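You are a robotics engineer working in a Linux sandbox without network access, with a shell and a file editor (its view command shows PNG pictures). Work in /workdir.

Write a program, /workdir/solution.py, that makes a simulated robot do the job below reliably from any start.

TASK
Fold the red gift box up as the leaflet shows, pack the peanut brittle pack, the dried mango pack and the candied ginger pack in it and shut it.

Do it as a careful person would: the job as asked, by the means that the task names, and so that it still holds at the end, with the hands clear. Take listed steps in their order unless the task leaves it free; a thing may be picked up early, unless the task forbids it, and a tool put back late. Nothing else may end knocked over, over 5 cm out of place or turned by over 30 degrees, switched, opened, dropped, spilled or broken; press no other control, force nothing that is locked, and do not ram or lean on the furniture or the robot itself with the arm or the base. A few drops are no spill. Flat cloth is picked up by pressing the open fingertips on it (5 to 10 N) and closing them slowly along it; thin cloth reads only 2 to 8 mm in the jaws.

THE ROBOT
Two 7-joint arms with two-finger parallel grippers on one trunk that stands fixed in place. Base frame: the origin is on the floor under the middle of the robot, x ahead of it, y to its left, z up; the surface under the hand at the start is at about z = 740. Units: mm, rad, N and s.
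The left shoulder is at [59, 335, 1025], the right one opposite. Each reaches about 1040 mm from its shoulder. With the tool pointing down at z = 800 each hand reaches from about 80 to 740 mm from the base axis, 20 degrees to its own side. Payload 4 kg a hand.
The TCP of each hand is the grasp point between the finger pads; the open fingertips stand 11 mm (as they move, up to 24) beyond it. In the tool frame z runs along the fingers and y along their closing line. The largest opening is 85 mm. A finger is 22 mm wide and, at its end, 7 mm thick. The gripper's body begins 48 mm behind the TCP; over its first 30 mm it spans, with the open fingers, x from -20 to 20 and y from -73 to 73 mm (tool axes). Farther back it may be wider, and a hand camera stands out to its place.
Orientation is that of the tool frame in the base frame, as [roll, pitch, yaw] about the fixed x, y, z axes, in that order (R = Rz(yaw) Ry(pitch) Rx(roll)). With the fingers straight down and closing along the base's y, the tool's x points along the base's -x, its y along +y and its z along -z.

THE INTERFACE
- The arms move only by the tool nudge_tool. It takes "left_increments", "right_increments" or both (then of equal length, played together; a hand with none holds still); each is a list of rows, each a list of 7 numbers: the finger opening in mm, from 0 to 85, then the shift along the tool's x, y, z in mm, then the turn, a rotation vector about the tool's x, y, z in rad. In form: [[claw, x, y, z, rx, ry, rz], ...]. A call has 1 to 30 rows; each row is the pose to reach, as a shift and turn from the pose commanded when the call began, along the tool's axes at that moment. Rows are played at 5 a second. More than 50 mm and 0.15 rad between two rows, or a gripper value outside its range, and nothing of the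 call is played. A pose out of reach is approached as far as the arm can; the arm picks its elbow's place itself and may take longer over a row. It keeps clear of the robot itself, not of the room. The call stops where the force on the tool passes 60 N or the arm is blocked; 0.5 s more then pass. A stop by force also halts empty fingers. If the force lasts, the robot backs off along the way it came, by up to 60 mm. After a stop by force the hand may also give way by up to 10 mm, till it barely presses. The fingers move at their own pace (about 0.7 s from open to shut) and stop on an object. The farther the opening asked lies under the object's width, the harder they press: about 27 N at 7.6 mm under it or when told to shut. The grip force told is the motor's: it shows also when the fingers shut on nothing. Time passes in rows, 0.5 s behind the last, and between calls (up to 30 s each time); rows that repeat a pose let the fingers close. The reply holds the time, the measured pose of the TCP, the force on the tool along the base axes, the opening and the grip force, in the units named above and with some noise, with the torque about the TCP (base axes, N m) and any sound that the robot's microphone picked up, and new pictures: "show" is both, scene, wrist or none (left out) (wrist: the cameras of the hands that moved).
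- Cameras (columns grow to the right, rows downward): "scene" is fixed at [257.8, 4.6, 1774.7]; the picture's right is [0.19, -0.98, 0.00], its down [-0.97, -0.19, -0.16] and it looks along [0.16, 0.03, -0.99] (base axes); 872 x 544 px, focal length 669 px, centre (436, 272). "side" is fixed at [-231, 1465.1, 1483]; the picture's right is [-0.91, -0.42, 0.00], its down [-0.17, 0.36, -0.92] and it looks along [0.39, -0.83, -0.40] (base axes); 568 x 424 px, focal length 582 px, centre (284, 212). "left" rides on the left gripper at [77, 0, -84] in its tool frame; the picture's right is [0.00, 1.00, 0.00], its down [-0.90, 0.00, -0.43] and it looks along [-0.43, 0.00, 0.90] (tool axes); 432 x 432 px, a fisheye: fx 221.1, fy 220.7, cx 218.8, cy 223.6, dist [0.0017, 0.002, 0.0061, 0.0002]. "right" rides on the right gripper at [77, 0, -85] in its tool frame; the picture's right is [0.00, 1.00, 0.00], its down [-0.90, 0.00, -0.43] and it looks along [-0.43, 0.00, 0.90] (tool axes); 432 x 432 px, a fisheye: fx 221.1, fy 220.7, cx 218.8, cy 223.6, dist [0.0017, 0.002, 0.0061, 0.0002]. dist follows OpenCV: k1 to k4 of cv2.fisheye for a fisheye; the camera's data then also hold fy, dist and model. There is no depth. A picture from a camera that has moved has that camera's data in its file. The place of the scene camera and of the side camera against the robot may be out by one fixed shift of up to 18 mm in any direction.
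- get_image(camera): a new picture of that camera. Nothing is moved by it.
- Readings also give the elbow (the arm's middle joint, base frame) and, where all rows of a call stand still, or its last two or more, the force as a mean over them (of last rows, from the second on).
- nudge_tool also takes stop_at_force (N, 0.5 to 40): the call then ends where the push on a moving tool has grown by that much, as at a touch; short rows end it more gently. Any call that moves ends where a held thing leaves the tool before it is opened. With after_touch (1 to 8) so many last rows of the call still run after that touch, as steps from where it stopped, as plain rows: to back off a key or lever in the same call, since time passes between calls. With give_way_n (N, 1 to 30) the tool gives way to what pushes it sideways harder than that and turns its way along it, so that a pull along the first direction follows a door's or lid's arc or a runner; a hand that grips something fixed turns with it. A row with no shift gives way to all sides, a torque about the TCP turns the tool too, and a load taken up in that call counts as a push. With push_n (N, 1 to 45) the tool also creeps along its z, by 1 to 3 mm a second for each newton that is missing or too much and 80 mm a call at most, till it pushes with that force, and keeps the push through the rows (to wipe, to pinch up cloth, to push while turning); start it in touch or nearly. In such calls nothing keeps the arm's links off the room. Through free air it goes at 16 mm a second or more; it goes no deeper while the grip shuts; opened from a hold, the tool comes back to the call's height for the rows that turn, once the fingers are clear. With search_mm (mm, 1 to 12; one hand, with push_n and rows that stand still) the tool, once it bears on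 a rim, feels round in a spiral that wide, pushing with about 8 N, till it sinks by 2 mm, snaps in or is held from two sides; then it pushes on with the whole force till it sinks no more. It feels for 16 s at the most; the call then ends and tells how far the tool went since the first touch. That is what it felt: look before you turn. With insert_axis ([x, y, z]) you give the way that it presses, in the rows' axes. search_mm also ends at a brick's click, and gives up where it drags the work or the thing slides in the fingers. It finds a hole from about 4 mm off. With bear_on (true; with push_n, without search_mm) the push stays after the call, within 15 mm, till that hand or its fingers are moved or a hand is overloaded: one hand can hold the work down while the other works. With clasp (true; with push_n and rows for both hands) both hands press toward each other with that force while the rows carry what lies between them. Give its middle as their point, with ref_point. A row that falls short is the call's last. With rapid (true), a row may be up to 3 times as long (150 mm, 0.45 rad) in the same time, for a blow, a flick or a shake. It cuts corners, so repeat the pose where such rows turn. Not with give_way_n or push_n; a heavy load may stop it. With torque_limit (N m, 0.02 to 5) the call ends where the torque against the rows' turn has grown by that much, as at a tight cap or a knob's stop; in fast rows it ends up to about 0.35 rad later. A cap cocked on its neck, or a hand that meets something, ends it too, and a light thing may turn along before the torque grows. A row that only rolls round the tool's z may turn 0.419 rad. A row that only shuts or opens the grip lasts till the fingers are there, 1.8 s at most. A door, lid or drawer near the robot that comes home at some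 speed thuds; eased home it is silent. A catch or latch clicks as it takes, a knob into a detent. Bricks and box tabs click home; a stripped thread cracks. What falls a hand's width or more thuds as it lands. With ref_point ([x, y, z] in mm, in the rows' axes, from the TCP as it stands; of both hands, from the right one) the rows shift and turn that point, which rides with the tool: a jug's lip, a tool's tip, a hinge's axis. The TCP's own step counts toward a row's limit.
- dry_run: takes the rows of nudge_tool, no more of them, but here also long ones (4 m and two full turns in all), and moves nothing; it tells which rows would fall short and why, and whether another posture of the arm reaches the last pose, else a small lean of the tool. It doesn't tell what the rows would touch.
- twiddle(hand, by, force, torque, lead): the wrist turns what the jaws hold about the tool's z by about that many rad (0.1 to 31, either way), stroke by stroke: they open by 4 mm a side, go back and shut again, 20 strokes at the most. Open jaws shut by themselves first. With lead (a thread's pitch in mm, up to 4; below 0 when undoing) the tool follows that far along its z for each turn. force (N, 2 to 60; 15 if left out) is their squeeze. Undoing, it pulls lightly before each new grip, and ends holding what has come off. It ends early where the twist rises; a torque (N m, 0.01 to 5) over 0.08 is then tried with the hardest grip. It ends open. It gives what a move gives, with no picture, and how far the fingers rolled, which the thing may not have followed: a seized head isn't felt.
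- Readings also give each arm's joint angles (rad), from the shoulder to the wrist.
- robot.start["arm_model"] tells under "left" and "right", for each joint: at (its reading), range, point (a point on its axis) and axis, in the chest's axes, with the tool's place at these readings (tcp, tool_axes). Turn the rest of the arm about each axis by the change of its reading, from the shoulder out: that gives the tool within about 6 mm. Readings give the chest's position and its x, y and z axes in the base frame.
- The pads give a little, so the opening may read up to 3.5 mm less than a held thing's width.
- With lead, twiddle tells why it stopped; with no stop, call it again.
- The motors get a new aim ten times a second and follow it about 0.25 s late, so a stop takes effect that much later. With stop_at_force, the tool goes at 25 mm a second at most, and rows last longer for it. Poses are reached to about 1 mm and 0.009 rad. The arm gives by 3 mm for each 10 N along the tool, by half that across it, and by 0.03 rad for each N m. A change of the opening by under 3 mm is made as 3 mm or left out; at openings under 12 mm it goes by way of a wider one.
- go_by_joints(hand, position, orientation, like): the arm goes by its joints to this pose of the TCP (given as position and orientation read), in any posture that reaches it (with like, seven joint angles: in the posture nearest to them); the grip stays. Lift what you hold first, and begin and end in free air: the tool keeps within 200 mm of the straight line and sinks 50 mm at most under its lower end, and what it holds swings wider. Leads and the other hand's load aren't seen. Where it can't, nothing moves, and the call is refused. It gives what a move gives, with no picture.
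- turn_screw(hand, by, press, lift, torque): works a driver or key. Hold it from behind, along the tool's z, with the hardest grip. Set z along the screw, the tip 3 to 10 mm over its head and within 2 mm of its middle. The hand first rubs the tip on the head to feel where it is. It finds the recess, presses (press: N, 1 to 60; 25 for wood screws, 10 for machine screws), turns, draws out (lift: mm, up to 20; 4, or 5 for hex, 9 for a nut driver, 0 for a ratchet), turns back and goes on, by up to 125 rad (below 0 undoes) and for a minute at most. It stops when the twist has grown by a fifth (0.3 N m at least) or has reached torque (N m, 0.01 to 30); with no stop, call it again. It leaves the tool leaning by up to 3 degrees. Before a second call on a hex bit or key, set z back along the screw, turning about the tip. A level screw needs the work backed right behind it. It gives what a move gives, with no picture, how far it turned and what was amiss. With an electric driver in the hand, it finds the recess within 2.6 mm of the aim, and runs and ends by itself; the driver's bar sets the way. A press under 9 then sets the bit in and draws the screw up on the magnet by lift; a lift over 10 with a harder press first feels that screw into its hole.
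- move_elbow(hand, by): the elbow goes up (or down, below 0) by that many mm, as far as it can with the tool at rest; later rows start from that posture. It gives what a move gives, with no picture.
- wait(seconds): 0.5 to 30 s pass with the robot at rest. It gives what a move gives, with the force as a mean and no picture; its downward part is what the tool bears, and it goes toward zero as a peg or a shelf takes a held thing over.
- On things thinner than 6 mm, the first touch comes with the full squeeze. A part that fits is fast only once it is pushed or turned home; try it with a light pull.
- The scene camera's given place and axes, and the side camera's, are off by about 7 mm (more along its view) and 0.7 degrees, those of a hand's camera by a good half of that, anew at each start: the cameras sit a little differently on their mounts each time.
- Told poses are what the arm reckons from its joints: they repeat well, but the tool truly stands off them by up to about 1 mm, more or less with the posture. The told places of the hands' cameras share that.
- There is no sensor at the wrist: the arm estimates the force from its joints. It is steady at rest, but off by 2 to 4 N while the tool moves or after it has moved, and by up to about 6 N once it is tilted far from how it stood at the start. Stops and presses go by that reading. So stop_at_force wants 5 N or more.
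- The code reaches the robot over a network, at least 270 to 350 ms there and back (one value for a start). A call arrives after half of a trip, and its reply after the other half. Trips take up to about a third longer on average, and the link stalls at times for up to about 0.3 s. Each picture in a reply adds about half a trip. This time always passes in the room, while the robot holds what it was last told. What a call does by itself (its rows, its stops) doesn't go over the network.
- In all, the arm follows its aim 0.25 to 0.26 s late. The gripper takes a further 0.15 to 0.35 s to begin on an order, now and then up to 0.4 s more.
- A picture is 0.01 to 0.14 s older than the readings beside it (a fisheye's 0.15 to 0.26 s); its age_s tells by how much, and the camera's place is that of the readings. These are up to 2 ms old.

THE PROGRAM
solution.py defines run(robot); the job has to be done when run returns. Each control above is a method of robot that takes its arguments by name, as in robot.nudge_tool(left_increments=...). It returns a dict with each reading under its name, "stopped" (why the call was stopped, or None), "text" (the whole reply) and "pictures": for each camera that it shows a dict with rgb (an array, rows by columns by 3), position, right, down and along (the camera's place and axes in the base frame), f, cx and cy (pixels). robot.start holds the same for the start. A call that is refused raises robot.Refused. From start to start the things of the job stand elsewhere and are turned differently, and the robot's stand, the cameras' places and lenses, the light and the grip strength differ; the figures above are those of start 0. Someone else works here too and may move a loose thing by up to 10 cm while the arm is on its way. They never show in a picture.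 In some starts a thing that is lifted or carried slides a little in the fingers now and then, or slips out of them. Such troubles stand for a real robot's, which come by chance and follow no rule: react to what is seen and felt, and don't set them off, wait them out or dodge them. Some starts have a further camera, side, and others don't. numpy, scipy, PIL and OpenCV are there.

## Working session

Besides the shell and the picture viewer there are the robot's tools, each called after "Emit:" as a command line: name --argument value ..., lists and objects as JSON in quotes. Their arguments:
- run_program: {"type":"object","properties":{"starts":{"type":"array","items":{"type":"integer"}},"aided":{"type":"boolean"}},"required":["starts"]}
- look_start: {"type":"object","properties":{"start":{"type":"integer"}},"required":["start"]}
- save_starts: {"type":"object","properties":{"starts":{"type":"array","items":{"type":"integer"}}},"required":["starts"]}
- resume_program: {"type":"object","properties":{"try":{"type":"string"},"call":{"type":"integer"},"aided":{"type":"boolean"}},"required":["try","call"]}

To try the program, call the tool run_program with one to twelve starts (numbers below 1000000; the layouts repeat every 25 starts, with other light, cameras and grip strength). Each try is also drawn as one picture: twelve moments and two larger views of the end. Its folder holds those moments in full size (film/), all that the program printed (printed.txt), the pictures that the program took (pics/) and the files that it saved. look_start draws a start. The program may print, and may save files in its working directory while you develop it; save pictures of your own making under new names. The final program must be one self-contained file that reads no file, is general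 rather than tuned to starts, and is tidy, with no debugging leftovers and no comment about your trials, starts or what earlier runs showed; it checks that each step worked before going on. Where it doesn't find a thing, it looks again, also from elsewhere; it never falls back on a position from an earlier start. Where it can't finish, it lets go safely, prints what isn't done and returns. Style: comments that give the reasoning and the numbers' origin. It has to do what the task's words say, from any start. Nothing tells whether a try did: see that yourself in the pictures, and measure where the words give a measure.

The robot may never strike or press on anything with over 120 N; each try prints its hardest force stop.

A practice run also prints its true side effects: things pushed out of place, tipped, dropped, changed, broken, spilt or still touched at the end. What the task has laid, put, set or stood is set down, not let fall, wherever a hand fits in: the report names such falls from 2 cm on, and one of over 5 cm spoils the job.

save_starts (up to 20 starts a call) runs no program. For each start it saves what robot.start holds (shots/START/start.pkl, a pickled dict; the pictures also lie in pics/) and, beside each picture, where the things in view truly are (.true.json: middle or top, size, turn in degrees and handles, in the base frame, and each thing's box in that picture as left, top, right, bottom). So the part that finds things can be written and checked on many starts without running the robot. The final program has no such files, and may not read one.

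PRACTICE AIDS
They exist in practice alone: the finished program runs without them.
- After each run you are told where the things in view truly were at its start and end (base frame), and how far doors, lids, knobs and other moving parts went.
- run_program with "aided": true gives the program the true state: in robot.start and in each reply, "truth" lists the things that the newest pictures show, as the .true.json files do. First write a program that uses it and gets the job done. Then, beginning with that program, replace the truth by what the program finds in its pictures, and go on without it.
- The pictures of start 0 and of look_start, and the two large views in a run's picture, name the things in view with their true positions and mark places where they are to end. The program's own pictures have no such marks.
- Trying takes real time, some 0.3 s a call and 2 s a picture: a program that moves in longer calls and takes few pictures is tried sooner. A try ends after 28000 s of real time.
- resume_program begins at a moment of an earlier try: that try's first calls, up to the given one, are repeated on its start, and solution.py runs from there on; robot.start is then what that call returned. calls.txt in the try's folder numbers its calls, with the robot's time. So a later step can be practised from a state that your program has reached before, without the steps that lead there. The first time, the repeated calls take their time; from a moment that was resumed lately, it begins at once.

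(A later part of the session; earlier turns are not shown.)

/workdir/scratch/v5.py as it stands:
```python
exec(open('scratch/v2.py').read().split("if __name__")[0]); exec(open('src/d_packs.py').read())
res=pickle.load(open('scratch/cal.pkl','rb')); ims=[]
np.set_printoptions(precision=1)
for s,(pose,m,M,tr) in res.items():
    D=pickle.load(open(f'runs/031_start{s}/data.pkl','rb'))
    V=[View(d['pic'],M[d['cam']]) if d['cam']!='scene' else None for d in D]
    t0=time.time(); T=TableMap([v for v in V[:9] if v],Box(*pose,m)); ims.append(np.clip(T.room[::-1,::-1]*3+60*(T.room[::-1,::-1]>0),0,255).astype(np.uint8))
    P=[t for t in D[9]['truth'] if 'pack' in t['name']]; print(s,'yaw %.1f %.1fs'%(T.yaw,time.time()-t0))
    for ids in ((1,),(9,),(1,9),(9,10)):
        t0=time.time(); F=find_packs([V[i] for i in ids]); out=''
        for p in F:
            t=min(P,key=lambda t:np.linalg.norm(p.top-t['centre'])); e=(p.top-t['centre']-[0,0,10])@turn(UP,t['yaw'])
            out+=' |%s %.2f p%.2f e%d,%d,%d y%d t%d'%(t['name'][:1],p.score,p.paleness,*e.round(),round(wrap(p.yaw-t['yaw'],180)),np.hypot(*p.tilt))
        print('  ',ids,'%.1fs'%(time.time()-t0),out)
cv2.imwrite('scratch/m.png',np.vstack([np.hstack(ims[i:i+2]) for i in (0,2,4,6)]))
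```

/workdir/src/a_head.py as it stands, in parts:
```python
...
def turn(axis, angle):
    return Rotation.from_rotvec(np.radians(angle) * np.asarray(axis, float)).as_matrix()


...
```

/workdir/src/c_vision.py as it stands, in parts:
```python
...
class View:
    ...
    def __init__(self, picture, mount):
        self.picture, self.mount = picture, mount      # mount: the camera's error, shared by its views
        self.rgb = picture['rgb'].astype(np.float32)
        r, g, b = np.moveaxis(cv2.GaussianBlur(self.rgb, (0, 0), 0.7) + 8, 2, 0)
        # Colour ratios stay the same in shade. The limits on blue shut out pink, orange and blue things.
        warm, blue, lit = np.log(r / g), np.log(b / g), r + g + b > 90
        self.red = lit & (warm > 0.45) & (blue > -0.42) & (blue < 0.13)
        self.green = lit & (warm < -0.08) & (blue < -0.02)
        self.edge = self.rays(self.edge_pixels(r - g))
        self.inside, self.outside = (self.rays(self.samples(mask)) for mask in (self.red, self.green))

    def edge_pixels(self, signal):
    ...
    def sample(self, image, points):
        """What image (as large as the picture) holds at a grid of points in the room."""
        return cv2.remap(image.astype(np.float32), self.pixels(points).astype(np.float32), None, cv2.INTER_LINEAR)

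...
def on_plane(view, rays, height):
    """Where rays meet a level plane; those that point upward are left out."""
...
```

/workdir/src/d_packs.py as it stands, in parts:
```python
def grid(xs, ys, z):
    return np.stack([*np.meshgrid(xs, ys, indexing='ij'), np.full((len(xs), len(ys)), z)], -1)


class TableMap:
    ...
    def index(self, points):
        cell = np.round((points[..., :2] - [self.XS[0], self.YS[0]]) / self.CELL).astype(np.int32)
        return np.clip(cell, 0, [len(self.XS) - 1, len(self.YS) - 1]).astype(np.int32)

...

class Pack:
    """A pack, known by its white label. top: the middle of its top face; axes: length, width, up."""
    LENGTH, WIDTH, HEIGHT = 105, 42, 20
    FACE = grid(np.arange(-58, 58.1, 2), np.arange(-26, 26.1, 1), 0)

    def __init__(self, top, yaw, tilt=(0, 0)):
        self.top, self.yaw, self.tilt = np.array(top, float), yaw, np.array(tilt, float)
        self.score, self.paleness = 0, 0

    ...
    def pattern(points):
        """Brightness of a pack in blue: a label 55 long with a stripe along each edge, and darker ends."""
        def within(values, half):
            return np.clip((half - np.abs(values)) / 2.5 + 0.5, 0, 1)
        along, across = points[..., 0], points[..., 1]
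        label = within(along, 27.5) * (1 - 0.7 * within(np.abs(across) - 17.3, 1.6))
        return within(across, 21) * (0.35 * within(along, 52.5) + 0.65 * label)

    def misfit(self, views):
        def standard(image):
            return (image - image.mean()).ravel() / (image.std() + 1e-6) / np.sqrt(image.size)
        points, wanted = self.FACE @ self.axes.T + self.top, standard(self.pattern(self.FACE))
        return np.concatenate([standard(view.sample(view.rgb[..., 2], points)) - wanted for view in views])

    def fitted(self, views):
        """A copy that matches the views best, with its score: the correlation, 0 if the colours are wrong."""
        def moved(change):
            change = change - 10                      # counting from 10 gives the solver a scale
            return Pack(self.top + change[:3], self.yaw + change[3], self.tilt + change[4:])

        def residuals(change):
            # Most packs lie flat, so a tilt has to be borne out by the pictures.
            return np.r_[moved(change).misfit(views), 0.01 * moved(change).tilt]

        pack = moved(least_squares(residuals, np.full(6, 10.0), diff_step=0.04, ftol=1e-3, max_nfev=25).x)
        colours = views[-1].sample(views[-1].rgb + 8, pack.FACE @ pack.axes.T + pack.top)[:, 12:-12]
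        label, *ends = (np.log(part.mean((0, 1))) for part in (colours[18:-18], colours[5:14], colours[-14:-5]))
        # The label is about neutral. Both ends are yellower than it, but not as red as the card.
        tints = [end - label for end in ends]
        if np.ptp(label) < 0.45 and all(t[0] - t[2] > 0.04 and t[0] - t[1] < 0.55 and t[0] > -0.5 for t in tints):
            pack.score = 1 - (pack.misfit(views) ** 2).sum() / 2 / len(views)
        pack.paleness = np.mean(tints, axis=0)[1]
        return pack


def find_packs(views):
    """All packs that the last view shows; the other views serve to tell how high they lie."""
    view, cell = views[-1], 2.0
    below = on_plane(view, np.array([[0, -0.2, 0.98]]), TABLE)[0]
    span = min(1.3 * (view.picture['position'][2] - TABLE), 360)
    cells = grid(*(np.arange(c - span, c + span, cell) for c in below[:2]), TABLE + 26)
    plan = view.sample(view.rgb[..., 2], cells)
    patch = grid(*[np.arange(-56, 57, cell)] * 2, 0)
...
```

View /workdir/scratch/m.png

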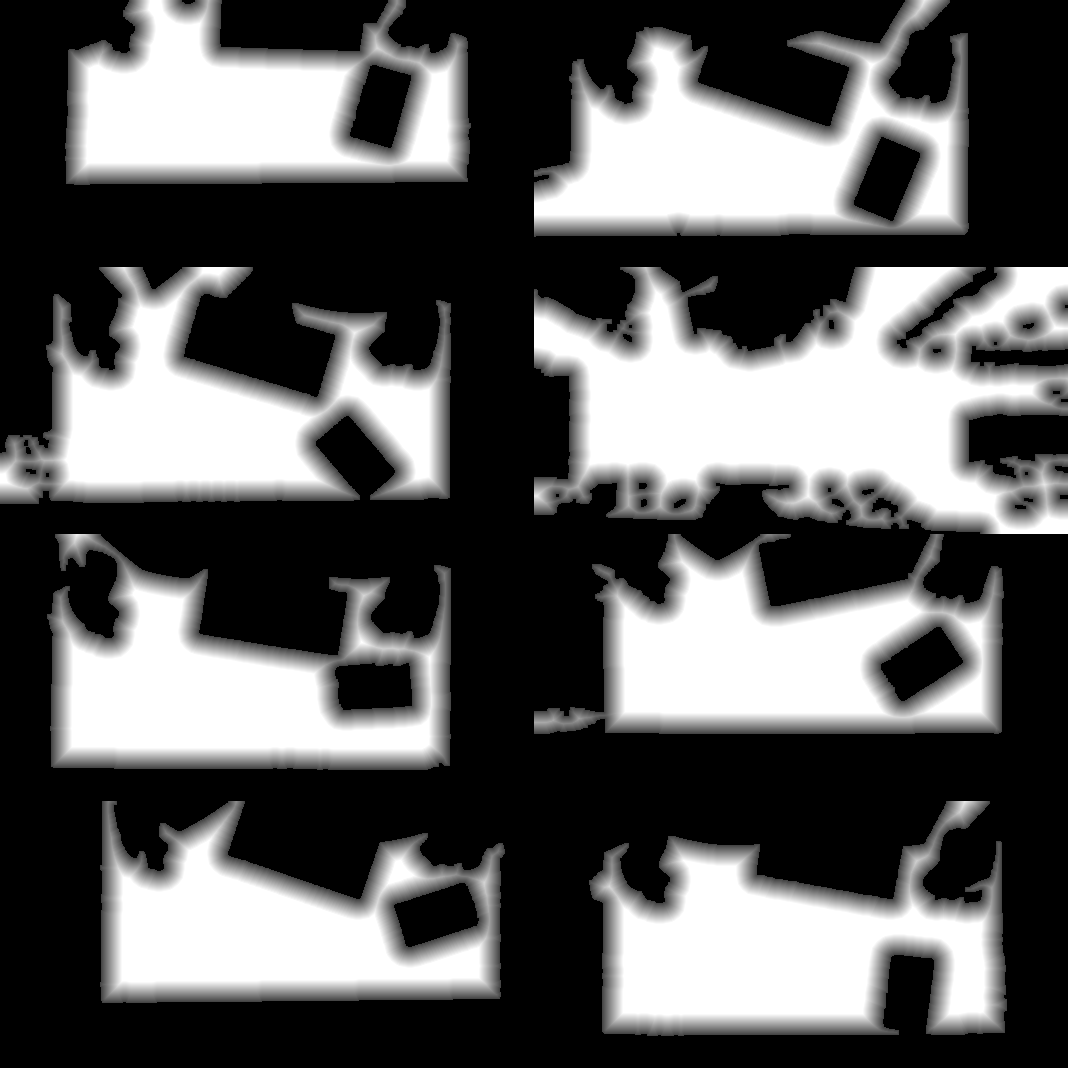

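```bash
cd /workdir; python3 - <<'E'
s=open('src/c_vision.py').read()
s=s.replace("""        self.green = lit & (warm < -0.08) & (blue < -0.02)
""","""        self.green = lit & (warm < -0.08) & (blue < -0.02)
        if self.green.any():      # under a colour cast grey things pass too, but most of it is table
            self.green &= np.hypot(warm - np.median(warm[self.green]), blue - np.median(blue[self.green])) < 0.11
""")
open('src/c_vision.py','w').write(s)
s=open('src/d_packs.py').read()
i=s.index('class Pack:')
s=s[:i]+'''def within(values, half):
    """1 inside +-half and 0 outside, with an edge about as soft as the pictures' edges."""
    return np.clip((half - np.abs(values)) / 2.5 + 0.5, 0, 1)


class Pack:
    """A pack, known by its white label. top: the middle of its top face; axes: length, width, up."""
    LENGTH, WIDTH, HEIGHT = 105, 42, 20
    FACE = grid(np.arange(-58, 58.1, 2), np.arange(-26, 26.1, 1), 0)

    def __init__(self, top, yaw, tilt=(0, 0)):
        self.top, self.yaw, self.tilt = np.array(top, float), yaw, np.array(tilt, float)
        self.score = self.paleness = 0

    @property
    def axes(self):
        return turn(UP, self.yaw) @ turn([*self.tilt, 0], 1)

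    @classmethod
    def parts(cls, points, eye=np.array([0, 0, 1e6])):
        """Which points of the top's plane show wrapper (sides too), label (55 long) and its two red stripes."""
        wrapper = 0
        for depth in np.linspace(0, cls.HEIGHT, 5):
            hit = points + (points - eye) * depth / eye[2]
            wrapper = np.maximum(wrapper, within(hit[..., 0], cls.LENGTH / 2) * within(hit[..., 1], cls.WIDTH / 2))
        label = within(points[..., 0], 27.5) * within(points[..., 1], cls.WIDTH / 2)
        return wrapper, label, label * within(np.abs(points[..., 1]) - 17.3, 1.6)

    def explain(self, view):
        """The colours of ground, wrapper, label and stripes that match the view best, and what they leave over."""
        axes = self.axes
        seen = view.sample(view.rgb, self.FACE @ axes.T + self.top).reshape(-1, 3)
        parts = [part.ravel() for part in self.parts(self.FACE, (view.picture['position'] - self.top) @ axes)]
        parts = np.array([np.ones(len(seen)), *parts]).T
        steps = np.linalg.lstsq(parts, seen, rcond=None)[0]
        return steps.cumsum(0), (seen - parts @ steps).ravel() / (np.linalg.norm(seen - seen.mean(0)) + 1)

    def misfit(self, views):
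        return np.concatenate([self.explain(view)[1] for view in views])

    def fitted(self, views):
        """A copy that matches the views best. Its score is the correlation, or 0 if the colours are wrong."""
        def moved(change):
            change = change - 10                      # counting from 10 gives the solver a scale
            return Pack(self.top + change[:3], self.yaw + change[3], self.tilt + change[4:])

        def residuals(change):
            # Most packs lie flat, so a tilt has to be borne out by the pictures.
            return np.r_[moved(change).misfit(views), 0.01 * moved(change).tilt]

        pack = moved(least_squares(residuals, np.full(6, 10.0), diff_step=0.04, ftol=1e-3, max_nfev=25).x)
        ground, wrapper, label, stripes = np.log(np.maximum(pack.explain(views[-1])[0], 0) + 8)
        neutral, bright = np.ptp(label) < 0.45, label[2] > ground[2] + 0.15
        yellow = wrapper[0] - wrapper[2] > label[0] - label[2] and wrapper[0] > label[0] - 0.35
        striped = stripes[0] - stripes[1] > label[0] - label[1] + 0.04
        if neutral and bright and yellow and striped:
            pack.score = np.sqrt(max(1 - (pack.misfit(views) ** 2).sum() / len(views), 0))
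        pack.paleness = wrapper[1] - label[1]
        return pack


def find_packs(views):
    """All packs that the last view shows; the other views serve to tell how high they lie."""
    view, cell = views[-1], 2.0
    below = on_plane(view, np.array([[0, -0.2, 0.98]]), TABLE)[0]
    span = min(1.3 * (view.picture['position'][2] - TABLE), 360)
    cells = grid(*(np.arange(c - span, c + span, cell) for c in below[:2]), TABLE + 26)
    plan = view.sample(view.rgb[..., 2], cells)       # the labels stand out most in blue
    patch = grid(*[np.arange(-56, 57, cell)] * 2, 0)
    yaws, scores = np.arange(-90, 90, 7.5), []
    for yaw in yaws:
        points = patch @ turn(UP, yaw)
        mask = ((np.abs(points[..., 0]) < 50) & (np.abs(points[..., 1]) < 28)).astype(np.float32)
        wanted = np.tensordot([0.45, 0.55, -0.45], Pack.parts(points), 1).astype(np.float32)
        wanted = mask * (wanted - wanted[mask > 0].mean())
        mean, square, product = (cv2.filter2D(image, -1, kernel / mask.sum()) for image, kernel in
                                 ((plan, mask), (plan ** 2, mask), (plan, wanted / wanted[mask > 0].std())))
        scores.append(product / np.sqrt(np.maximum(square - mean ** 2, 0) + 100))     # 100: ignore plain areas
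    best, which, packs = np.max(scores, axis=0), np.argmax(scores, axis=0), []
    for _ in range(8):
        at = np.unravel_index(best.argmax(), best.shape)
        if best[at] < 0.45:
            break
        best[np.linalg.norm(cells - cells[at], axis=2) < 30] = 0
        # Along the line of sight the pack may lie on the table, on the board or on another pack.
        sight = cells[at] - view.picture['position']
        guesses = [Pack(cells[at] + sight * rise / sight[2], yaws[which[at]]) for rise in range(-6, 37, 6)]
        pack = min(guesses, key=lambda guess: (guess.misfit(views) ** 2).sum()).fitted(views)
        if pack.score > 0.55 and 10 < pack.top[2] - TABLE < 90:
            packs.append(pack)
    packs.sort(key=lambda pack: -pack.score)
    return [p for k, p in enumerate(packs) if all(np.linalg.norm(p.top - q.top) > 18 for q in packs[:k])]

'''
open('src/d_packs.py','w').write(s)
E
sed -i 's/for ids in ((1,),(9,),(1,9),(9,10)):/for ids in ((1,),(1,9),(9,18)):/' scratch/v5.py; OMP_NUM_THREADS=1 python3 scratch/v5.py
```

```text
1 yaw 0.1 0.1s
   (1,) 1.3s  |c 0.94 p-0.01 e2,-1,-1 y0 t3 |d 0.91 p-0.27 e1,-2,-7 y0 t7 |p 0.82 p-0.38 e2,-2,-2 y1 t0 |c 0.74 p-0.18 e-18,-1,13 y2 t10
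   (1, 9) 1.7s  |c 0.86 p-0.08 e2,-1,2 y1 t4 |d 0.85 p-0.29 e1,-1,1 y1 t1 |p 0.83 p-0.24 e219,-124,-10 y17 t1 |p 0.82 p-0.32 e2,-1,0 y1 t2 |c 0.63 p-0.26 e-21,-2,2 y3 t1
   (9, 18) 1.3s  |c 0.82 p-0.14 e2,-1,4 y2 t8 |p 0.81 p-0.39 e1,-1,-1 y1 t0 |d 0.79 p-0.47 e1,0,-1 y1 t0 |c 0.56 p-0.30 e27,-1,0 y2 t4
2 yaw -0.4 0.1s
   (1,) 1.2s  |c 0.95 p-0.01 e-1,0,-4 y0 t3 |d 0.86 p-0.23 e-3,2,6 y2 t4 |p 0.85 p-0.28 e-3,9,14 y1 t4 |p 0.74 p-0.33 e379,-31,-5 y-32 t2 |c 0.73 p-0.10 e17,6,20 y0 t12 |c 0.58 p-0.12 e-24,4,15 y1 t8
   (1, 9) 1.8s  |c 0.91 p-0.01 e-1,1,-1 y0 t3 |d 0.86 p-0.19 e-1,0,-1 y1 t0 |p 0.84 p-0.26 e-2,4,7 y2 t3 |c 0.67 p-0.09 e21,2,3 y2 t8
   (9, 18) 1.7s  |c 0.84 p-0.05 e-3,1,3 y1 t7 |p 0.83 p-0.29 e-1,0,0 y1 t0 |d 0.80 p-0.31 e-1,0,-1 y1 t0 |c 0.58 p-0.16 e-24,0,0 y1 t6
4 yaw 0.1 0.1s
   (1,) 1.3s  |c 0.93 p0.00 e-2,1,-3 y1 t4 |d 0.86 p-0.23 e1,2,2 y1 t5 |p 0.84 p-0.30 e0,2,-1 y-2 t2 |d 0.76 p-0.32 e-373,12,-12 y16 t3 |p 0.74 p-0.30 e105,-300,-5 y88 t1 |c 0.68 p-0.14 e27,4,15 y1 t6
   (1, 9) 2.3s  |c 0.90 p0.02 e-2,1,1 y1 t8 |d 0.85 p-0.15 e0,1,0 y1 t8 |p 0.80 p-0.25 e2,5,7 y0 t5 |c 0.67 p-0.14 e23,2,-2 y1 t7
   (9, 18) 1.7s  |c 0.88 p-0.00 e0,1,1 y0 t4 |d 0.78 p-0.29 e0,1,1 y0 t4 |p 0.76 p-0.30 e0,3,3 y0 t3 |c 0.66 p-0.14 e22,1,-2 y0 t2
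5 yaw -0.3 0.1s
   (1,) 1.4s  |c 0.92 p0.02 e1,1,2 y0 t6 |d 0.91 p-0.16 e0,1,0 y-1 t0 |p 0.87 p-0.22 e0,1,1 y0 t3
   (1, 9) 2.2s  |d 0.92 p-0.20 e0,1,-1 y0 t1 |c 0.90 p-0.02 e0,0,6 y0 t7 |p 0.87 p-0.24 e0,1,0 y1 t2 |c 0.67 p-0.09 e-27,-7,44 y-4 t30
   (9, 18) 1.5s  |c 0.90 p-0.01 e0,0,1 y0 t5 |p 0.84 p-0.24 e-1,1,2 y1 t1 |d 0.84 p-0.27 e-3,1,5 y0 t2
9 yaw -0.4 0.1s
   (1,) 1.4s  |d 0.90 p-0.15 e1,0,-4 y0 t4 |p 0.88 p-0.22 e0,0,2 y0 t7 |c 0.86 p-0.03 e0,-4,17 y1 t15 |c 0.73 p-0.08 e-15,-14,56 y-1 t13 |p 0.63 p-0.08 e177,-331,1 y85 t4 |p 0.62 p-0.22 e153,-248,38 y87 t0
   (1, 9) 2.4s  |d 0.90 p-0.21 e1,0,-3 y0 t4 |c 0.89 p-0.03 e2,2,-4 y0 t13 |p 0.87 p-0.27 e1,-1,-2 y0 t6 |p 0.57 p-0.23 e176,-274,-4 y87 t0
   (9, 18) 2.2s  |p 0.84 p-0.29 e0,0,0 y0 t2 |d 0.83 p-0.34 e0,0,0 y1 t2 |c 0.80 p-0.06 e-3,0,7 y0 t13 |c 0.56 p-0.13 e-21,0,3 y-1 t9
12 yaw 0.1 0.1s
   (1,) 1.2s  |d 0.88 p-0.16 e1,-1,-4 y0 t6 |c 0.87 p-0.03 e4,-3,24 y2 t15 |p 0.78 p-0.27 e2,2,4 y-1 t0
   (1, 9) 2.3s  |c 0.90 p-0.04 e0,-1,1 y0 t2 |d 0.88 p-0.26 e1,-1,1 y0 t4 |p 0.77 p-0.16 e1,2,11 y0 t7 |c 0.59 p-0.24 e26,0,-1 y1 t6
   (9, 18) 1.5s  |c 0.83 p-0.06 e2,-1,3 y0 t6 |d 0.81 p-0.33 e1,-1,0 y-1 t2 |p 0.78 p-0.32 e-1,0,0 y-2 t0
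13 yaw 0.4 0.1s
   (1,) 1.2s  |c 0.85 p-0.02 e-3,-1,2 y-1 t7 |d 0.80 p-0.26 e-2,1,-2 y-1 t2 |p 0.75 p-0.28 e-3,-4,7 y-1 t2
   (1, 9) 1.7s  |d 0.87 p-0.28 e-3,0,3 y0 t10 |p 0.80 p-0.35 e-2,-1,0 y-1 t1 |c 0.77 p-0.06 e-3,-2,9 y0 t4
   (9, 18) 1.3s  |c 0.88 p-0.06 e-3,-1,1 y0 t7 |d 0.85 p-0.40 e-1,0,0 y-1 t0 |p 0.84 p-0.33 e-1,0,0 y0 t1
20 yaw 0.0 0.1s
   (1,) 1.2s  |p 0.90 p-0.12 e-1,0,-6 y2 t12 |c 0.88 p-0.06 e4,-14,20 y2 t6 |d 0.88 p-0.25 e1,-5,9 y2 t4 |c 0.63 p-0.24 e25,-11,14 y1 t0 |c 0.61 p-0.08 e96,-16,38 y16 t10
   (1, 9) 1.8s  |p 0.86 p-0.24 e-1,-1,1 y0 t4 |d 0.86 p-0.22 e0,-1,1 y1 t3 |c 0.84 p-0.07 e3,-10,15 y2 t7 |c 0.71 p-0.18 e-19,-12,18 y-4 t9 |c 0.63 p-0.08 e96,11,6 y15 t9
   (9, 18) 1.7s  |c 0.86 p-0.07 e0,-1,1 y1 t4 |d 0.77 p-0.40 e1,-2,1 y1 t3 |p 0.75 p-0.24 e-1,-4,-2 y0 t0 |c 0.59 p-0.26 e25,-1,1 y2 t5
```

```bash
cd /workdir && ls -la . src dev scratch && cat src/a_head.py src/b_card.py
```

```text
.:
total 52
drwxr-xr-x 10 agent agent 4096 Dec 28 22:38 .
drwxr-xr-x 22 root  root  4096 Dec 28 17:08 ..
drwxr-xr-x  2 agent agent 4096 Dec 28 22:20 __pycache__
drwxr-xr-x  2 agent agent 4096 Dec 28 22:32 dev
drwxr-xr-x  2 agent agent 4096 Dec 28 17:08 pics
drwxr-xr-x 51 agent agent 4096 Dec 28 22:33 runs
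drwxr-xr-x  2 agent agent 4096 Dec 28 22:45 scratch
drwxr-xr-x 32 agent agent 4096 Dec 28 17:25 shots
-rw-r--r--  1 agent agent 9596 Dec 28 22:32 solution.py
drwxr-xr-x  2 agent agent 4096 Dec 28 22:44 src
drwxr-xr-x  3 agent agent 4096 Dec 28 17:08 start0

dev:
total 88
drwxr-xr-x  2 agent agent  4096 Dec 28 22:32 .
drwxr-xr-x 10 agent agent  4096 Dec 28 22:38 ..
-rw-r--r--  1 agent agent   826 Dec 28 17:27 e1.py
-rw-r--r--  1 agent agent  2020 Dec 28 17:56 e2.py
-rw-r--r--  1 agent agent  1644 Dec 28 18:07 e3.py
-rw-r--r--  1 agent agent    93 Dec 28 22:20 e4.py
-rw-r--r--  1 agent agent  1717 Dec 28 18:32 e5.py
-rw-r--r--  1 agent agent  1754 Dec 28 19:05 e6.py
-rw-r--r--  1 agent agent   726 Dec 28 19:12 e7.py
-rw-r--r--  1 agent agent  1981 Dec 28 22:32 e8.py
-rw-r--r--  1 agent agent  4845 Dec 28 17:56 lib0.py
-rw-r--r--  1 agent agent  5312 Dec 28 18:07 lib1.py
-rw-r--r--  1 agent agent  7615 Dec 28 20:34 lib2.py
-rw-r--r--  1 agent agent  1527 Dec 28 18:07 steps1.py
-rw-r--r--  1 agent agent 11572 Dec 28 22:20 steps2.py

scratch:
total 860
drwxr-xr-x  2 agent agent   4096 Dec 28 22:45 .
drwxr-xr-x 10 agent agent   4096 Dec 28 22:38 ..
-rw-r--r--  1 agent agent 721022 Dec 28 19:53 a.png
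-rw-r--r--  1 agent agent   2374 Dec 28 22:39 cal.pkl
-rw-r--r--  1 agent agent    803 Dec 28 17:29 cam.py
-rwxr-xr-x  1 agent agent    127 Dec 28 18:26 last.sh
-rw-r--r--  1 agent agent    930 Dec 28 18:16 lay.py
-rw-r--r--  1 agent agent  99975 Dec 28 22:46 m.png
-rw-r--r--  1 agent agent    703 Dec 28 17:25 mont.py
-rw-r--r--  1 agent agent    922 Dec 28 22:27 top.py
-rw-r--r--  1 agent agent    690 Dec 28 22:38 v1.py
-rw-r--r--  1 agent agent   1495 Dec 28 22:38 v2.py
-rw-r--r--  1 agent agent    895 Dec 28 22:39 v3.py
-rw-r--r--  1 agent agent   1035 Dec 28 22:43 v4.py
-rw-r--r--  1 agent agent   1146 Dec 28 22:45 v5.py

src:
total 32
drwxr-xr-x  2 agent agent 4096 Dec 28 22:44 .
drwxr-xr-x 10 agent agent 4096 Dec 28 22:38 ..
-rw-r--r--  1 agent agent  729 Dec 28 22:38 a_head.py
-rw-r--r--  1 agent agent 3164 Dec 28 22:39 b_card.py
-rw-r--r--  1 agent agent 7555 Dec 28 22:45 c_vision.py
-rw-r--r--  1 agent agent 7228 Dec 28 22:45 d_packs.py
"""Folds the red gift box, packs the three packs into it and shuts it. Units: mm, N, degrees."""
import cv2
import numpy as np
from scipy.optimize import least_squares
from scipy.spatial.transform import Rotation

HANDS = ('left', 'right')
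TABLE = 740.0                     # height of the table top
UP = np.array([0.0, 0.0, 1.0])


class Failed(Exception):
    """A step did not work, even when it was tried again."""


def sin(angle):
    return np.sin(np.radians(angle))


def cos(angle):
    return np.cos(np.radians(angle))


def turn(axis, angle):
    return Rotation.from_rotvec(np.radians(angle) * np.asarray(axis, float)).as_matrix()


def wrap(angle, period=360):
    return (angle + period / 2) % period - period / 2


# ---------------------------------------------------------------------------- the card
# Box frame: origin on the table under the middle of the base, x away from the robot, y toward
# the front wall (the lid lies at -y). The sizes are measured on the flat blank; it is 3 thick
# and bends about its mid-plane.
SKIN = 1.5


def both_halves(half):
    """Outline of a panel that is symmetric in x, from its corners at x > 0."""
    return half + [(-x, y) for x, y in half[::-1]]


# name: parent, a point of its crease, the direction in which it lies from there, convex outline
PANELS = {
    'base': (None, None, None, both_halves([(91.5, -74.1), (91.5, 74.1)])),
    'front wall': ('base', (0, 74.1), (0, 1), both_halves([(92.5, 74.1), (92.5, 122.2)])),
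    'wall top': ('front wall', (0, 122.2), (0, 1), both_halves([(88.5, 122.2), (88.5, 129.2)])),
    'inner wall': ('wall top', (0, 129.2), (0, 1), both_halves([(88.5, 129.2), (85.5, 175.5)])),
    'back wall': ('base', (0, -74.1), (0, -1), both_halves([(92.5, -122.2), (92.5, -74.1)])),
    'lid': ('back wall', (0, -122.2), (0, -1), both_halves([(87.5, -260.1), (87.5, -122.2)])),
    'flap': ('lid', (0, -260.1), (0, -1), both_halves([(70, -299), (82, -260.1)])),
}
ENDS = {1: 'far', -1: 'near'}
for _sx, _end in ENDS.items():
    for _name, _parent, _hinge, _out, _outline in (
            ('side', 'base', (91.5, 0), (1, 0), [(91.5, -70.8), (139.7, -70.8), (139.7, 70.8), (91.5, 70.8)]),
            ('front ear', _end + ' side', (0, 70.8), (0, 1),
             [(94.5, 70.8), (137.5, 70.8), (137.5, 111), (127, 131), (94.5, 131)]),
            ('back ear', _end + ' side', (0, -70.8), (0, -1),
             [(94.5, -126), (127, -126), (137.5, -106), (137.5, -70.8), (94.5, -70.8)]),
            ('wing', 'lid', (87, 0), (1, 0),
             [(87, -252), (127, -238), (127, -172), (120, -155), (110, -140), (100, -131), (87, -128)])):
        PANELS[_end + ' ' + _name] = (_parent, (_sx * _hinge[0], _hinge[1]), (_sx * _out[0], _out[1]),
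                                      [(_sx * x, y) for x, y in _outline])
CREASES = [name for name in PANELS if name != 'base']
# Extra corners along the last edge give every outline seven, so that all fit into one array.
OUTLINES = {name: np.r_[p[3][:-1], np.linspace(p[3][-1], p[3][0], 8 - len(p[3]), endpoint=False)]
            for name, p in PANELS.items()}


def folded(angles):
    """Corners of both faces of every panel in the box frame, with the creases at these angles."""
    place, faces = {None: (np.eye(3), np.zeros(3))}, []
    for name, (parent, hinge, out, _) in PANELS.items():
        rotation, shift = place[parent]
        if parent:
            x, y = out
            c, s = cos(angles[name]) - 1, sin(angles[name])
            bend = np.array([[1 + c * x * x, 0, -s * x], [0, 1 + c * y * y, -s * y], [s * x, s * y, 1 + c]])
            pivot = np.array([*hinge, SKIN])
            rotation, shift = rotation @ bend, shift + rotation @ (pivot - bend @ pivot)
        place[name] = rotation, shift
        flat = OUTLINES[name] @ rotation[:, :2].T + shift
        faces += [flat, flat + 2 * SKIN * rotation[:, 2]]
    return np.array(faces)
```

```bash
cd /workdir && cat src/c_vision.py src/d_packs.py
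```

```text
# ---------------------------------------------------------------------------- seeing
class View:
    """A hand camera's picture, sorted into red card and green table."""

    def __init__(self, picture, mount):
        self.picture, self.mount = picture, mount      # mount: the camera's error, shared by its views
        self.rgb = picture['rgb'].astype(np.float32)
        r, g, b = np.moveaxis(cv2.GaussianBlur(self.rgb, (0, 0), 0.7) + 8, 2, 0)
        # Colour ratios stay the same in shade. The limits on blue shut out pink, orange and blue things.
        warm, blue, lit = np.log(r / g), np.log(b / g), r + g + b > 90
        self.red = lit & (warm > 0.45) & (blue > -0.42) & (blue < 0.13)
        self.green = lit & (warm < -0.08) & (blue < -0.02)
        if self.green.any():      # under a colour cast grey things pass too, but most of it is table
            self.green &= np.hypot(warm - np.median(warm[self.green]), blue - np.median(blue[self.green])) < 0.11
        self.edge = self.rays(self.edge_pixels(r - g))
        self.inside, self.outside = (self.rays(self.samples(mask)) for mask in (self.red, self.green))

    def edge_pixels(self, signal):
        """Where card meets table: halfway between the two colours as they are close by."""
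        middle, both = 0, True
        for mask in (self.red, self.green):
            core = cv2.erode(mask.astype(np.float32), np.ones((3, 3)))
            weight = cv2.blur(core, (9, 9))
            middle = middle + cv2.blur(signal * core, (9, 9)) / np.maximum(weight, 1e-3) / 2
            both = both & (weight > 0.1)
        level = np.where(both, signal - middle, np.nan)
        found = []
        for step, a, b in (((1, 0), level[:, :-1], level[:, 1:]), ((0, 1), level[:-1], level[1:])):
            v, u = np.nonzero(a * b < 0)
            found.append(np.c_[u, v] + np.outer(a[v, u] / (a[v, u] - b[v, u]), step))
        found = np.concatenate(found)
        return found[::len(found) // 400 + 1]

    @staticmethod
    def samples(mask, step=12):
        v, u = np.nonzero(cv2.erode(mask.astype(np.uint8), np.ones((7, 7)))[::step, ::step])
        return np.c_[u, v] * float(step)

    def distort(self, angle):
        return angle * np.polyval([*self.picture['dist'][::-1], 1], angle ** 2)

    def rays(self, pixels):
        p = self.picture
        xy = (pixels - [p['cx'], p['cy']]) / [p['f'], p['fy']]
        radius, table = np.linalg.norm(xy, axis=1) + 1e-9, np.linspace(0, 1.6, 400)
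        angle = np.interp(radius, self.distort(table), table)
        return np.c_[xy * (np.sin(angle) / radius)[:, None], np.cos(angle)]

    def to_camera(self, points):
        p = self.picture
        told = (points - p['position']) @ np.array([p['right'], p['down'], p['along']]).T
        return (told - self.mount[:3]) @ turn(self.mount[3:], 1)

    def pixels(self, points):
        p, c = self.picture, self.to_camera(points)
        radius = np.hypot(c[..., 0], c[..., 1]) + 1e-9
        scale = self.distort(np.arctan2(radius, c[..., 2])) / radius
        return c[..., :2] * scale[..., None] * [p['f'], p['fy']] + [p['cx'], p['cy']]

    def sample(self, image, points):
        """What image (as large as the picture) holds at a grid of points in the room."""
        return cv2.remap(image.astype(np.float32), self.pixels(points).astype(np.float32), None, cv2.INTER_LINEAR)

    def off_outline(self, faces, rays):
        """How many pixels each ray passes outside (+) or inside (-) the outline of these faces."""
        corners = self.to_camera(faces)
        normals = np.cross(corners, np.roll(corners, -1, axis=1))
        normals /= np.linalg.norm(normals, axis=2, keepdims=True) + 1e-9
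        normals *= -np.sign((normals[:, :1] * corners.mean(1, keepdims=True)).sum(2, keepdims=True))
        return (normals @ rays.T).max(1).min(0) * self.picture['f']

    def misfit(self, faces):
        """Edges must lie on the outline, red inside it and green outside."""
        off = self.off_outline(faces, np.concatenate([self.edge, self.inside, self.outside]))
        edge, red, green = np.split(off, np.cumsum([len(self.edge), len(self.inside)]))
        return np.r_[edge, np.maximum(red, 0), np.minimum(green, 0)]


class Box:
    """Where the box stands and how far each crease is bent."""

    def __init__(self, x, y, yaw, mirror=1, angles=None):
        # The blank is symmetric, so one with its lid to the left is taken as the mirror image.
        self.pose, self.mirror = np.array([x, y, yaw], float), mirror
        self.angles = dict(angles or dict.fromkeys(CREASES, 0.0))

    def copy(self):
        return Box(*self.pose, self.mirror, self.angles)

    @property
    def axes(self):
        return turn(UP, self.pose[2]) * [1, self.mirror, 1]

    def to_room(self, points):
        return np.asarray(points, float) @ self.axes.T + [*self.pose[:2], TABLE]

    def from_room(self, points):
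        return (np.asarray(points, float) - [*self.pose[:2], TABLE]) @ self.axes

    def misfit(self, views):
        faces = self.to_room(folded(self.angles))
        return np.concatenate([view.misfit(faces) for view in views])

    def cost(self, views):
        """Mean misfit, of which a wholly wrong sample gives 1."""
        return np.minimum(self.misfit(views) ** 2 / 9, 1).mean()

    def fitted(self, views, creases=(), mounts=(), scales=(8, 2, 0.7)):
        """A copy moved to match the views. The named creases and the given camera mounts are fitted too."""
        box = self.copy()
        first = np.concatenate([self.pose, [self.angles[c] for c in creases], np.zeros(6 * len(mounts))])
        # How far each value may be off beforehand; it only matters for what the views leave open.
        spread = np.concatenate([[5, 5, 3], [8] * len(creases), [1.5, 1.5, 1.5, 0.15, 0.15, 0.15] * len(mounts)])

        def residuals(change, scale):
            values = first + change * spread
            box.pose = values[:3]
            box.angles.update(zip(creases, values[3:]))
            for mount, error in zip(mounts, values[3 + len(creases):].reshape(-1, 6)):
                mount[:] = error
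            off = box.misfit(views)
            # Cauchy weights: stray red (the leaflet's drawings) and stray edges count for little.
            return np.r_[np.sign(off) * scale * np.sqrt(np.log1p((off / scale) ** 2)), change - 1]

        first, change = first - spread, np.ones(len(first))      # counting from 1 gives the solver a scale
        for scale in scales:
            change = least_squares(residuals, change, args=(scale,), method='lm', ftol=1e-3, diff_step=1e-3).x
        residuals(change, 1)
        return box


def on_plane(view, rays, height):
    """Where rays meet a level plane; those that point upward are left out."""
    origin = view.to_camera(np.zeros(3))
    axes = view.to_camera(np.eye(3)) - origin
    eye, directions = -axes @ origin, rays @ axes.T
    directions = directions[directions[:, 2] < -0.2]
    return eye + directions * ((height - eye[2]) / directions[:, 2:])


def search_box(views, guesses):
    """The best fit to be had from these guesses, each laid over the red that the views show."""
    seen = np.concatenate([on_plane(view, view.edge, TABLE) for view in views])
    if len(seen) < 50:
        return None
    tries = []
    for guess in guesses:
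        box = guess.copy()
        box.pose[:2] += seen[:, :2].mean(0) - box.to_room(folded(box.angles)).mean((0, 1))[:2]
        tries.append(box.fitted(views, scales=(20, 5)))
    return min(tries, key=lambda box: box.cost(views)).fitted(views)


def grid(xs, ys, z):
    return np.stack([*np.meshgrid(xs, ys, indexing='ij'), np.full((len(xs), len(ys)), z)], -1)


class TableMap:
    """How far each spot of the table is from its edges and from the things that stand on it."""
    CELL, XS, YS = 3, np.arange(100, 900, 3), np.arange(-700, 900, 3)

    def __init__(self, views, blank):
        cells = grid(self.XS, self.YS, TABLE)
        green = np.any([view.sample(view.green, cells) > 0.5 for view in views], axis=0).astype(np.uint8)
        under = np.zeros_like(green)
        for face in blank.to_room(folded(blank.angles)):
            cv2.fillConvexPoly(under, self.index(face)[:, ::-1].copy(), 1)
        under = cv2.dilate(under, np.ones((5, 5)))
        _, parts = cv2.connectedComponents(cv2.morphologyEx(green | under, cv2.MORPH_OPEN, np.ones((5, 5))))
        free = parts == parts[tuple(self.index(blank.pose))]
        # The blank may overhang the near edge, so that edge is continued straight from where it shows.
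        first = free.argmax(0)
        shows = free.any(0) & (under[first, np.arange(len(first))] == 0)
        line = least_squares(lambda p: np.polyval(p, self.YS[shows]) - self.XS[first[shows]],
                             [0, np.median(self.XS[first[shows]])], loss='cauchy', f_scale=3).x
        self.yaw = -np.degrees(np.arctan(line[0]))
        free &= cells[..., 0] > np.polyval(line, cells[..., 1]) - self.CELL / 2
        free = cv2.morphologyEx(free.astype(np.uint8), cv2.MORPH_CLOSE, np.ones((3, 3)))
        inward, outward = (cv2.distanceTransform(m, cv2.DIST_L2, 5) for m in (free, 1 - free))
        self.room = (inward - outward) * self.CELL

    def index(self, points):
        cell = np.round((points[..., :2] - [self.XS[0], self.YS[0]]) / self.CELL).astype(np.int32)
        return np.clip(cell, 0, [len(self.XS) - 1, len(self.YS) - 1]).astype(np.int32)

    def clearance(self, points):
        cell = self.index(points)
        return self.room[cell[..., 0], cell[..., 1]]


def within(values, half):
    """1 inside +-half and 0 outside, with an edge about as soft as the pictures' edges."""
    return np.clip((half - np.abs(values)) / 2.5 + 0.5, 0, 1)


class Pack:
    """A pack, known by its white label. top: the middle of its top face; axes: length, width, up."""
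    LENGTH, WIDTH, HEIGHT = 105, 42, 20
    FACE = grid(np.arange(-58, 58.1, 2), np.arange(-26, 26.1, 1), 0)

    def __init__(self, top, yaw, tilt=(0, 0)):
        self.top, self.yaw, self.tilt = np.array(top, float), yaw, np.array(tilt, float)
        self.score = self.paleness = 0

    @property
    def axes(self):
        return turn(UP, self.yaw) @ turn([*self.tilt, 0], 1)

    @classmethod
    def parts(cls, points, eye=np.array([0, 0, 1e6])):
        """Which points of the top's plane show wrapper (sides too), label (55 long) and its two red stripes."""
        wrapper = 0
        for depth in np.linspace(0, cls.HEIGHT, 5):
            hit = points + (points - eye) * depth / eye[2]
            wrapper = np.maximum(wrapper, within(hit[..., 0], cls.LENGTH / 2) * within(hit[..., 1], cls.WIDTH / 2))
        label = within(points[..., 0], 27.5) * within(points[..., 1], cls.WIDTH / 2)
        return wrapper, label, label * within(np.abs(points[..., 1]) - 17.3, 1.6)

    def explain(self, view):
        """The colours of ground, wrapper, label and stripes that match the view best, and what they leave over."""
        axes = self.axes
        seen = view.sample(view.rgb, self.FACE @ axes.T + self.top).reshape(-1, 3)
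        parts = [part.ravel() for part in self.parts(self.FACE, (view.picture['position'] - self.top) @ axes)]
        parts = np.array([np.ones(len(seen)), *parts]).T
        steps = np.linalg.lstsq(parts, seen, rcond=None)[0]
        return steps.cumsum(0), (seen - parts @ steps).ravel() / (np.linalg.norm(seen - seen.mean(0)) + 1)

    def misfit(self, views):
        return np.concatenate([self.explain(view)[1] for view in views])

    def fitted(self, views):
        """A copy that matches the views best. Its score is the correlation, or 0 if the colours are wrong."""
        def moved(change):
            change = change - 10                      # counting from 10 gives the solver a scale
            return Pack(self.top + change[:3], self.yaw + change[3], self.tilt + change[4:])

        def residuals(change):
            # Most packs lie flat, so a tilt has to be borne out by the pictures.
            return np.r_[moved(change).misfit(views), 0.01 * moved(change).tilt]

        pack = moved(least_squares(residuals, np.full(6, 10.0), diff_step=0.04, ftol=1e-3, max_nfev=25).x)
        ground, wrapper, label, stripes = np.log(np.maximum(pack.explain(views[-1])[0], 0) + 8)
        neutral, bright = np.ptp(label) < 0.45, label[2] > ground[2] + 0.15
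        yellow = wrapper[0] - wrapper[2] > label[0] - label[2] and wrapper[0] > label[0] - 0.35
        striped = stripes[0] - stripes[1] > label[0] - label[1] + 0.04
        if neutral and bright and yellow and striped:
            pack.score = np.sqrt(max(1 - (pack.misfit(views) ** 2).sum() / len(views), 0))
        pack.paleness = wrapper[1] - label[1]
        return pack


def find_packs(views):
    """All packs that the last view shows; the other views serve to tell how high they lie."""
    view, cell = views[-1], 2.0
    below = on_plane(view, np.array([[0, -0.2, 0.98]]), TABLE)[0]
    span = min(1.3 * (view.picture['position'][2] - TABLE), 360)
    cells = grid(*(np.arange(c - span, c + span, cell) for c in below[:2]), TABLE + 26)
    plan = view.sample(view.rgb[..., 2], cells)       # the labels stand out most in blue
    patch = grid(*[np.arange(-56, 57, cell)] * 2, 0)
    yaws, scores = np.arange(-90, 90, 7.5), []
    for yaw in yaws:
        points = patch @ turn(UP, yaw)
        mask = ((np.abs(points[..., 0]) < 50) & (np.abs(points[..., 1]) < 28)).astype(np.float32)
        wanted = np.tensordot([0.45, 0.55, -0.45], Pack.parts(points), 1).astype(np.float32)
        wanted = mask * (wanted - wanted[mask > 0].mean())
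        mean, square, product = (cv2.filter2D(image, -1, kernel / mask.sum()) for image, kernel in
                                 ((plan, mask), (plan ** 2, mask), (plan, wanted / wanted[mask > 0].std())))
        scores.append(product / np.sqrt(np.maximum(square - mean ** 2, 0) + 100))     # 100: ignore plain areas
    best, which, packs = np.max(scores, axis=0), np.argmax(scores, axis=0), []
    for _ in range(8):
        at = np.unravel_index(best.argmax(), best.shape)
        if best[at] < 0.45:
            break
        best[np.linalg.norm(cells - cells[at], axis=2) < 30] = 0
        # Along the line of sight the pack may lie on the table, on the board or on another pack.
        sight = cells[at] - view.picture['position']
        guesses = [Pack(cells[at] + sight * rise / sight[2], yaws[which[at]]) for rise in range(-6, 37, 6)]
        pack = min(guesses, key=lambda guess: (guess.misfit(views) ** 2).sum()).fitted(views)
        if pack.score > 0.55 and 10 < pack.top[2] - TABLE < 90:
            packs.append(pack)
    packs.sort(key=lambda pack: -pack.score)
    return [p for k, p in enumerate(packs) if all(np.linalg.norm(p.top - q.top) > 18 for q in packs[:k])]
```

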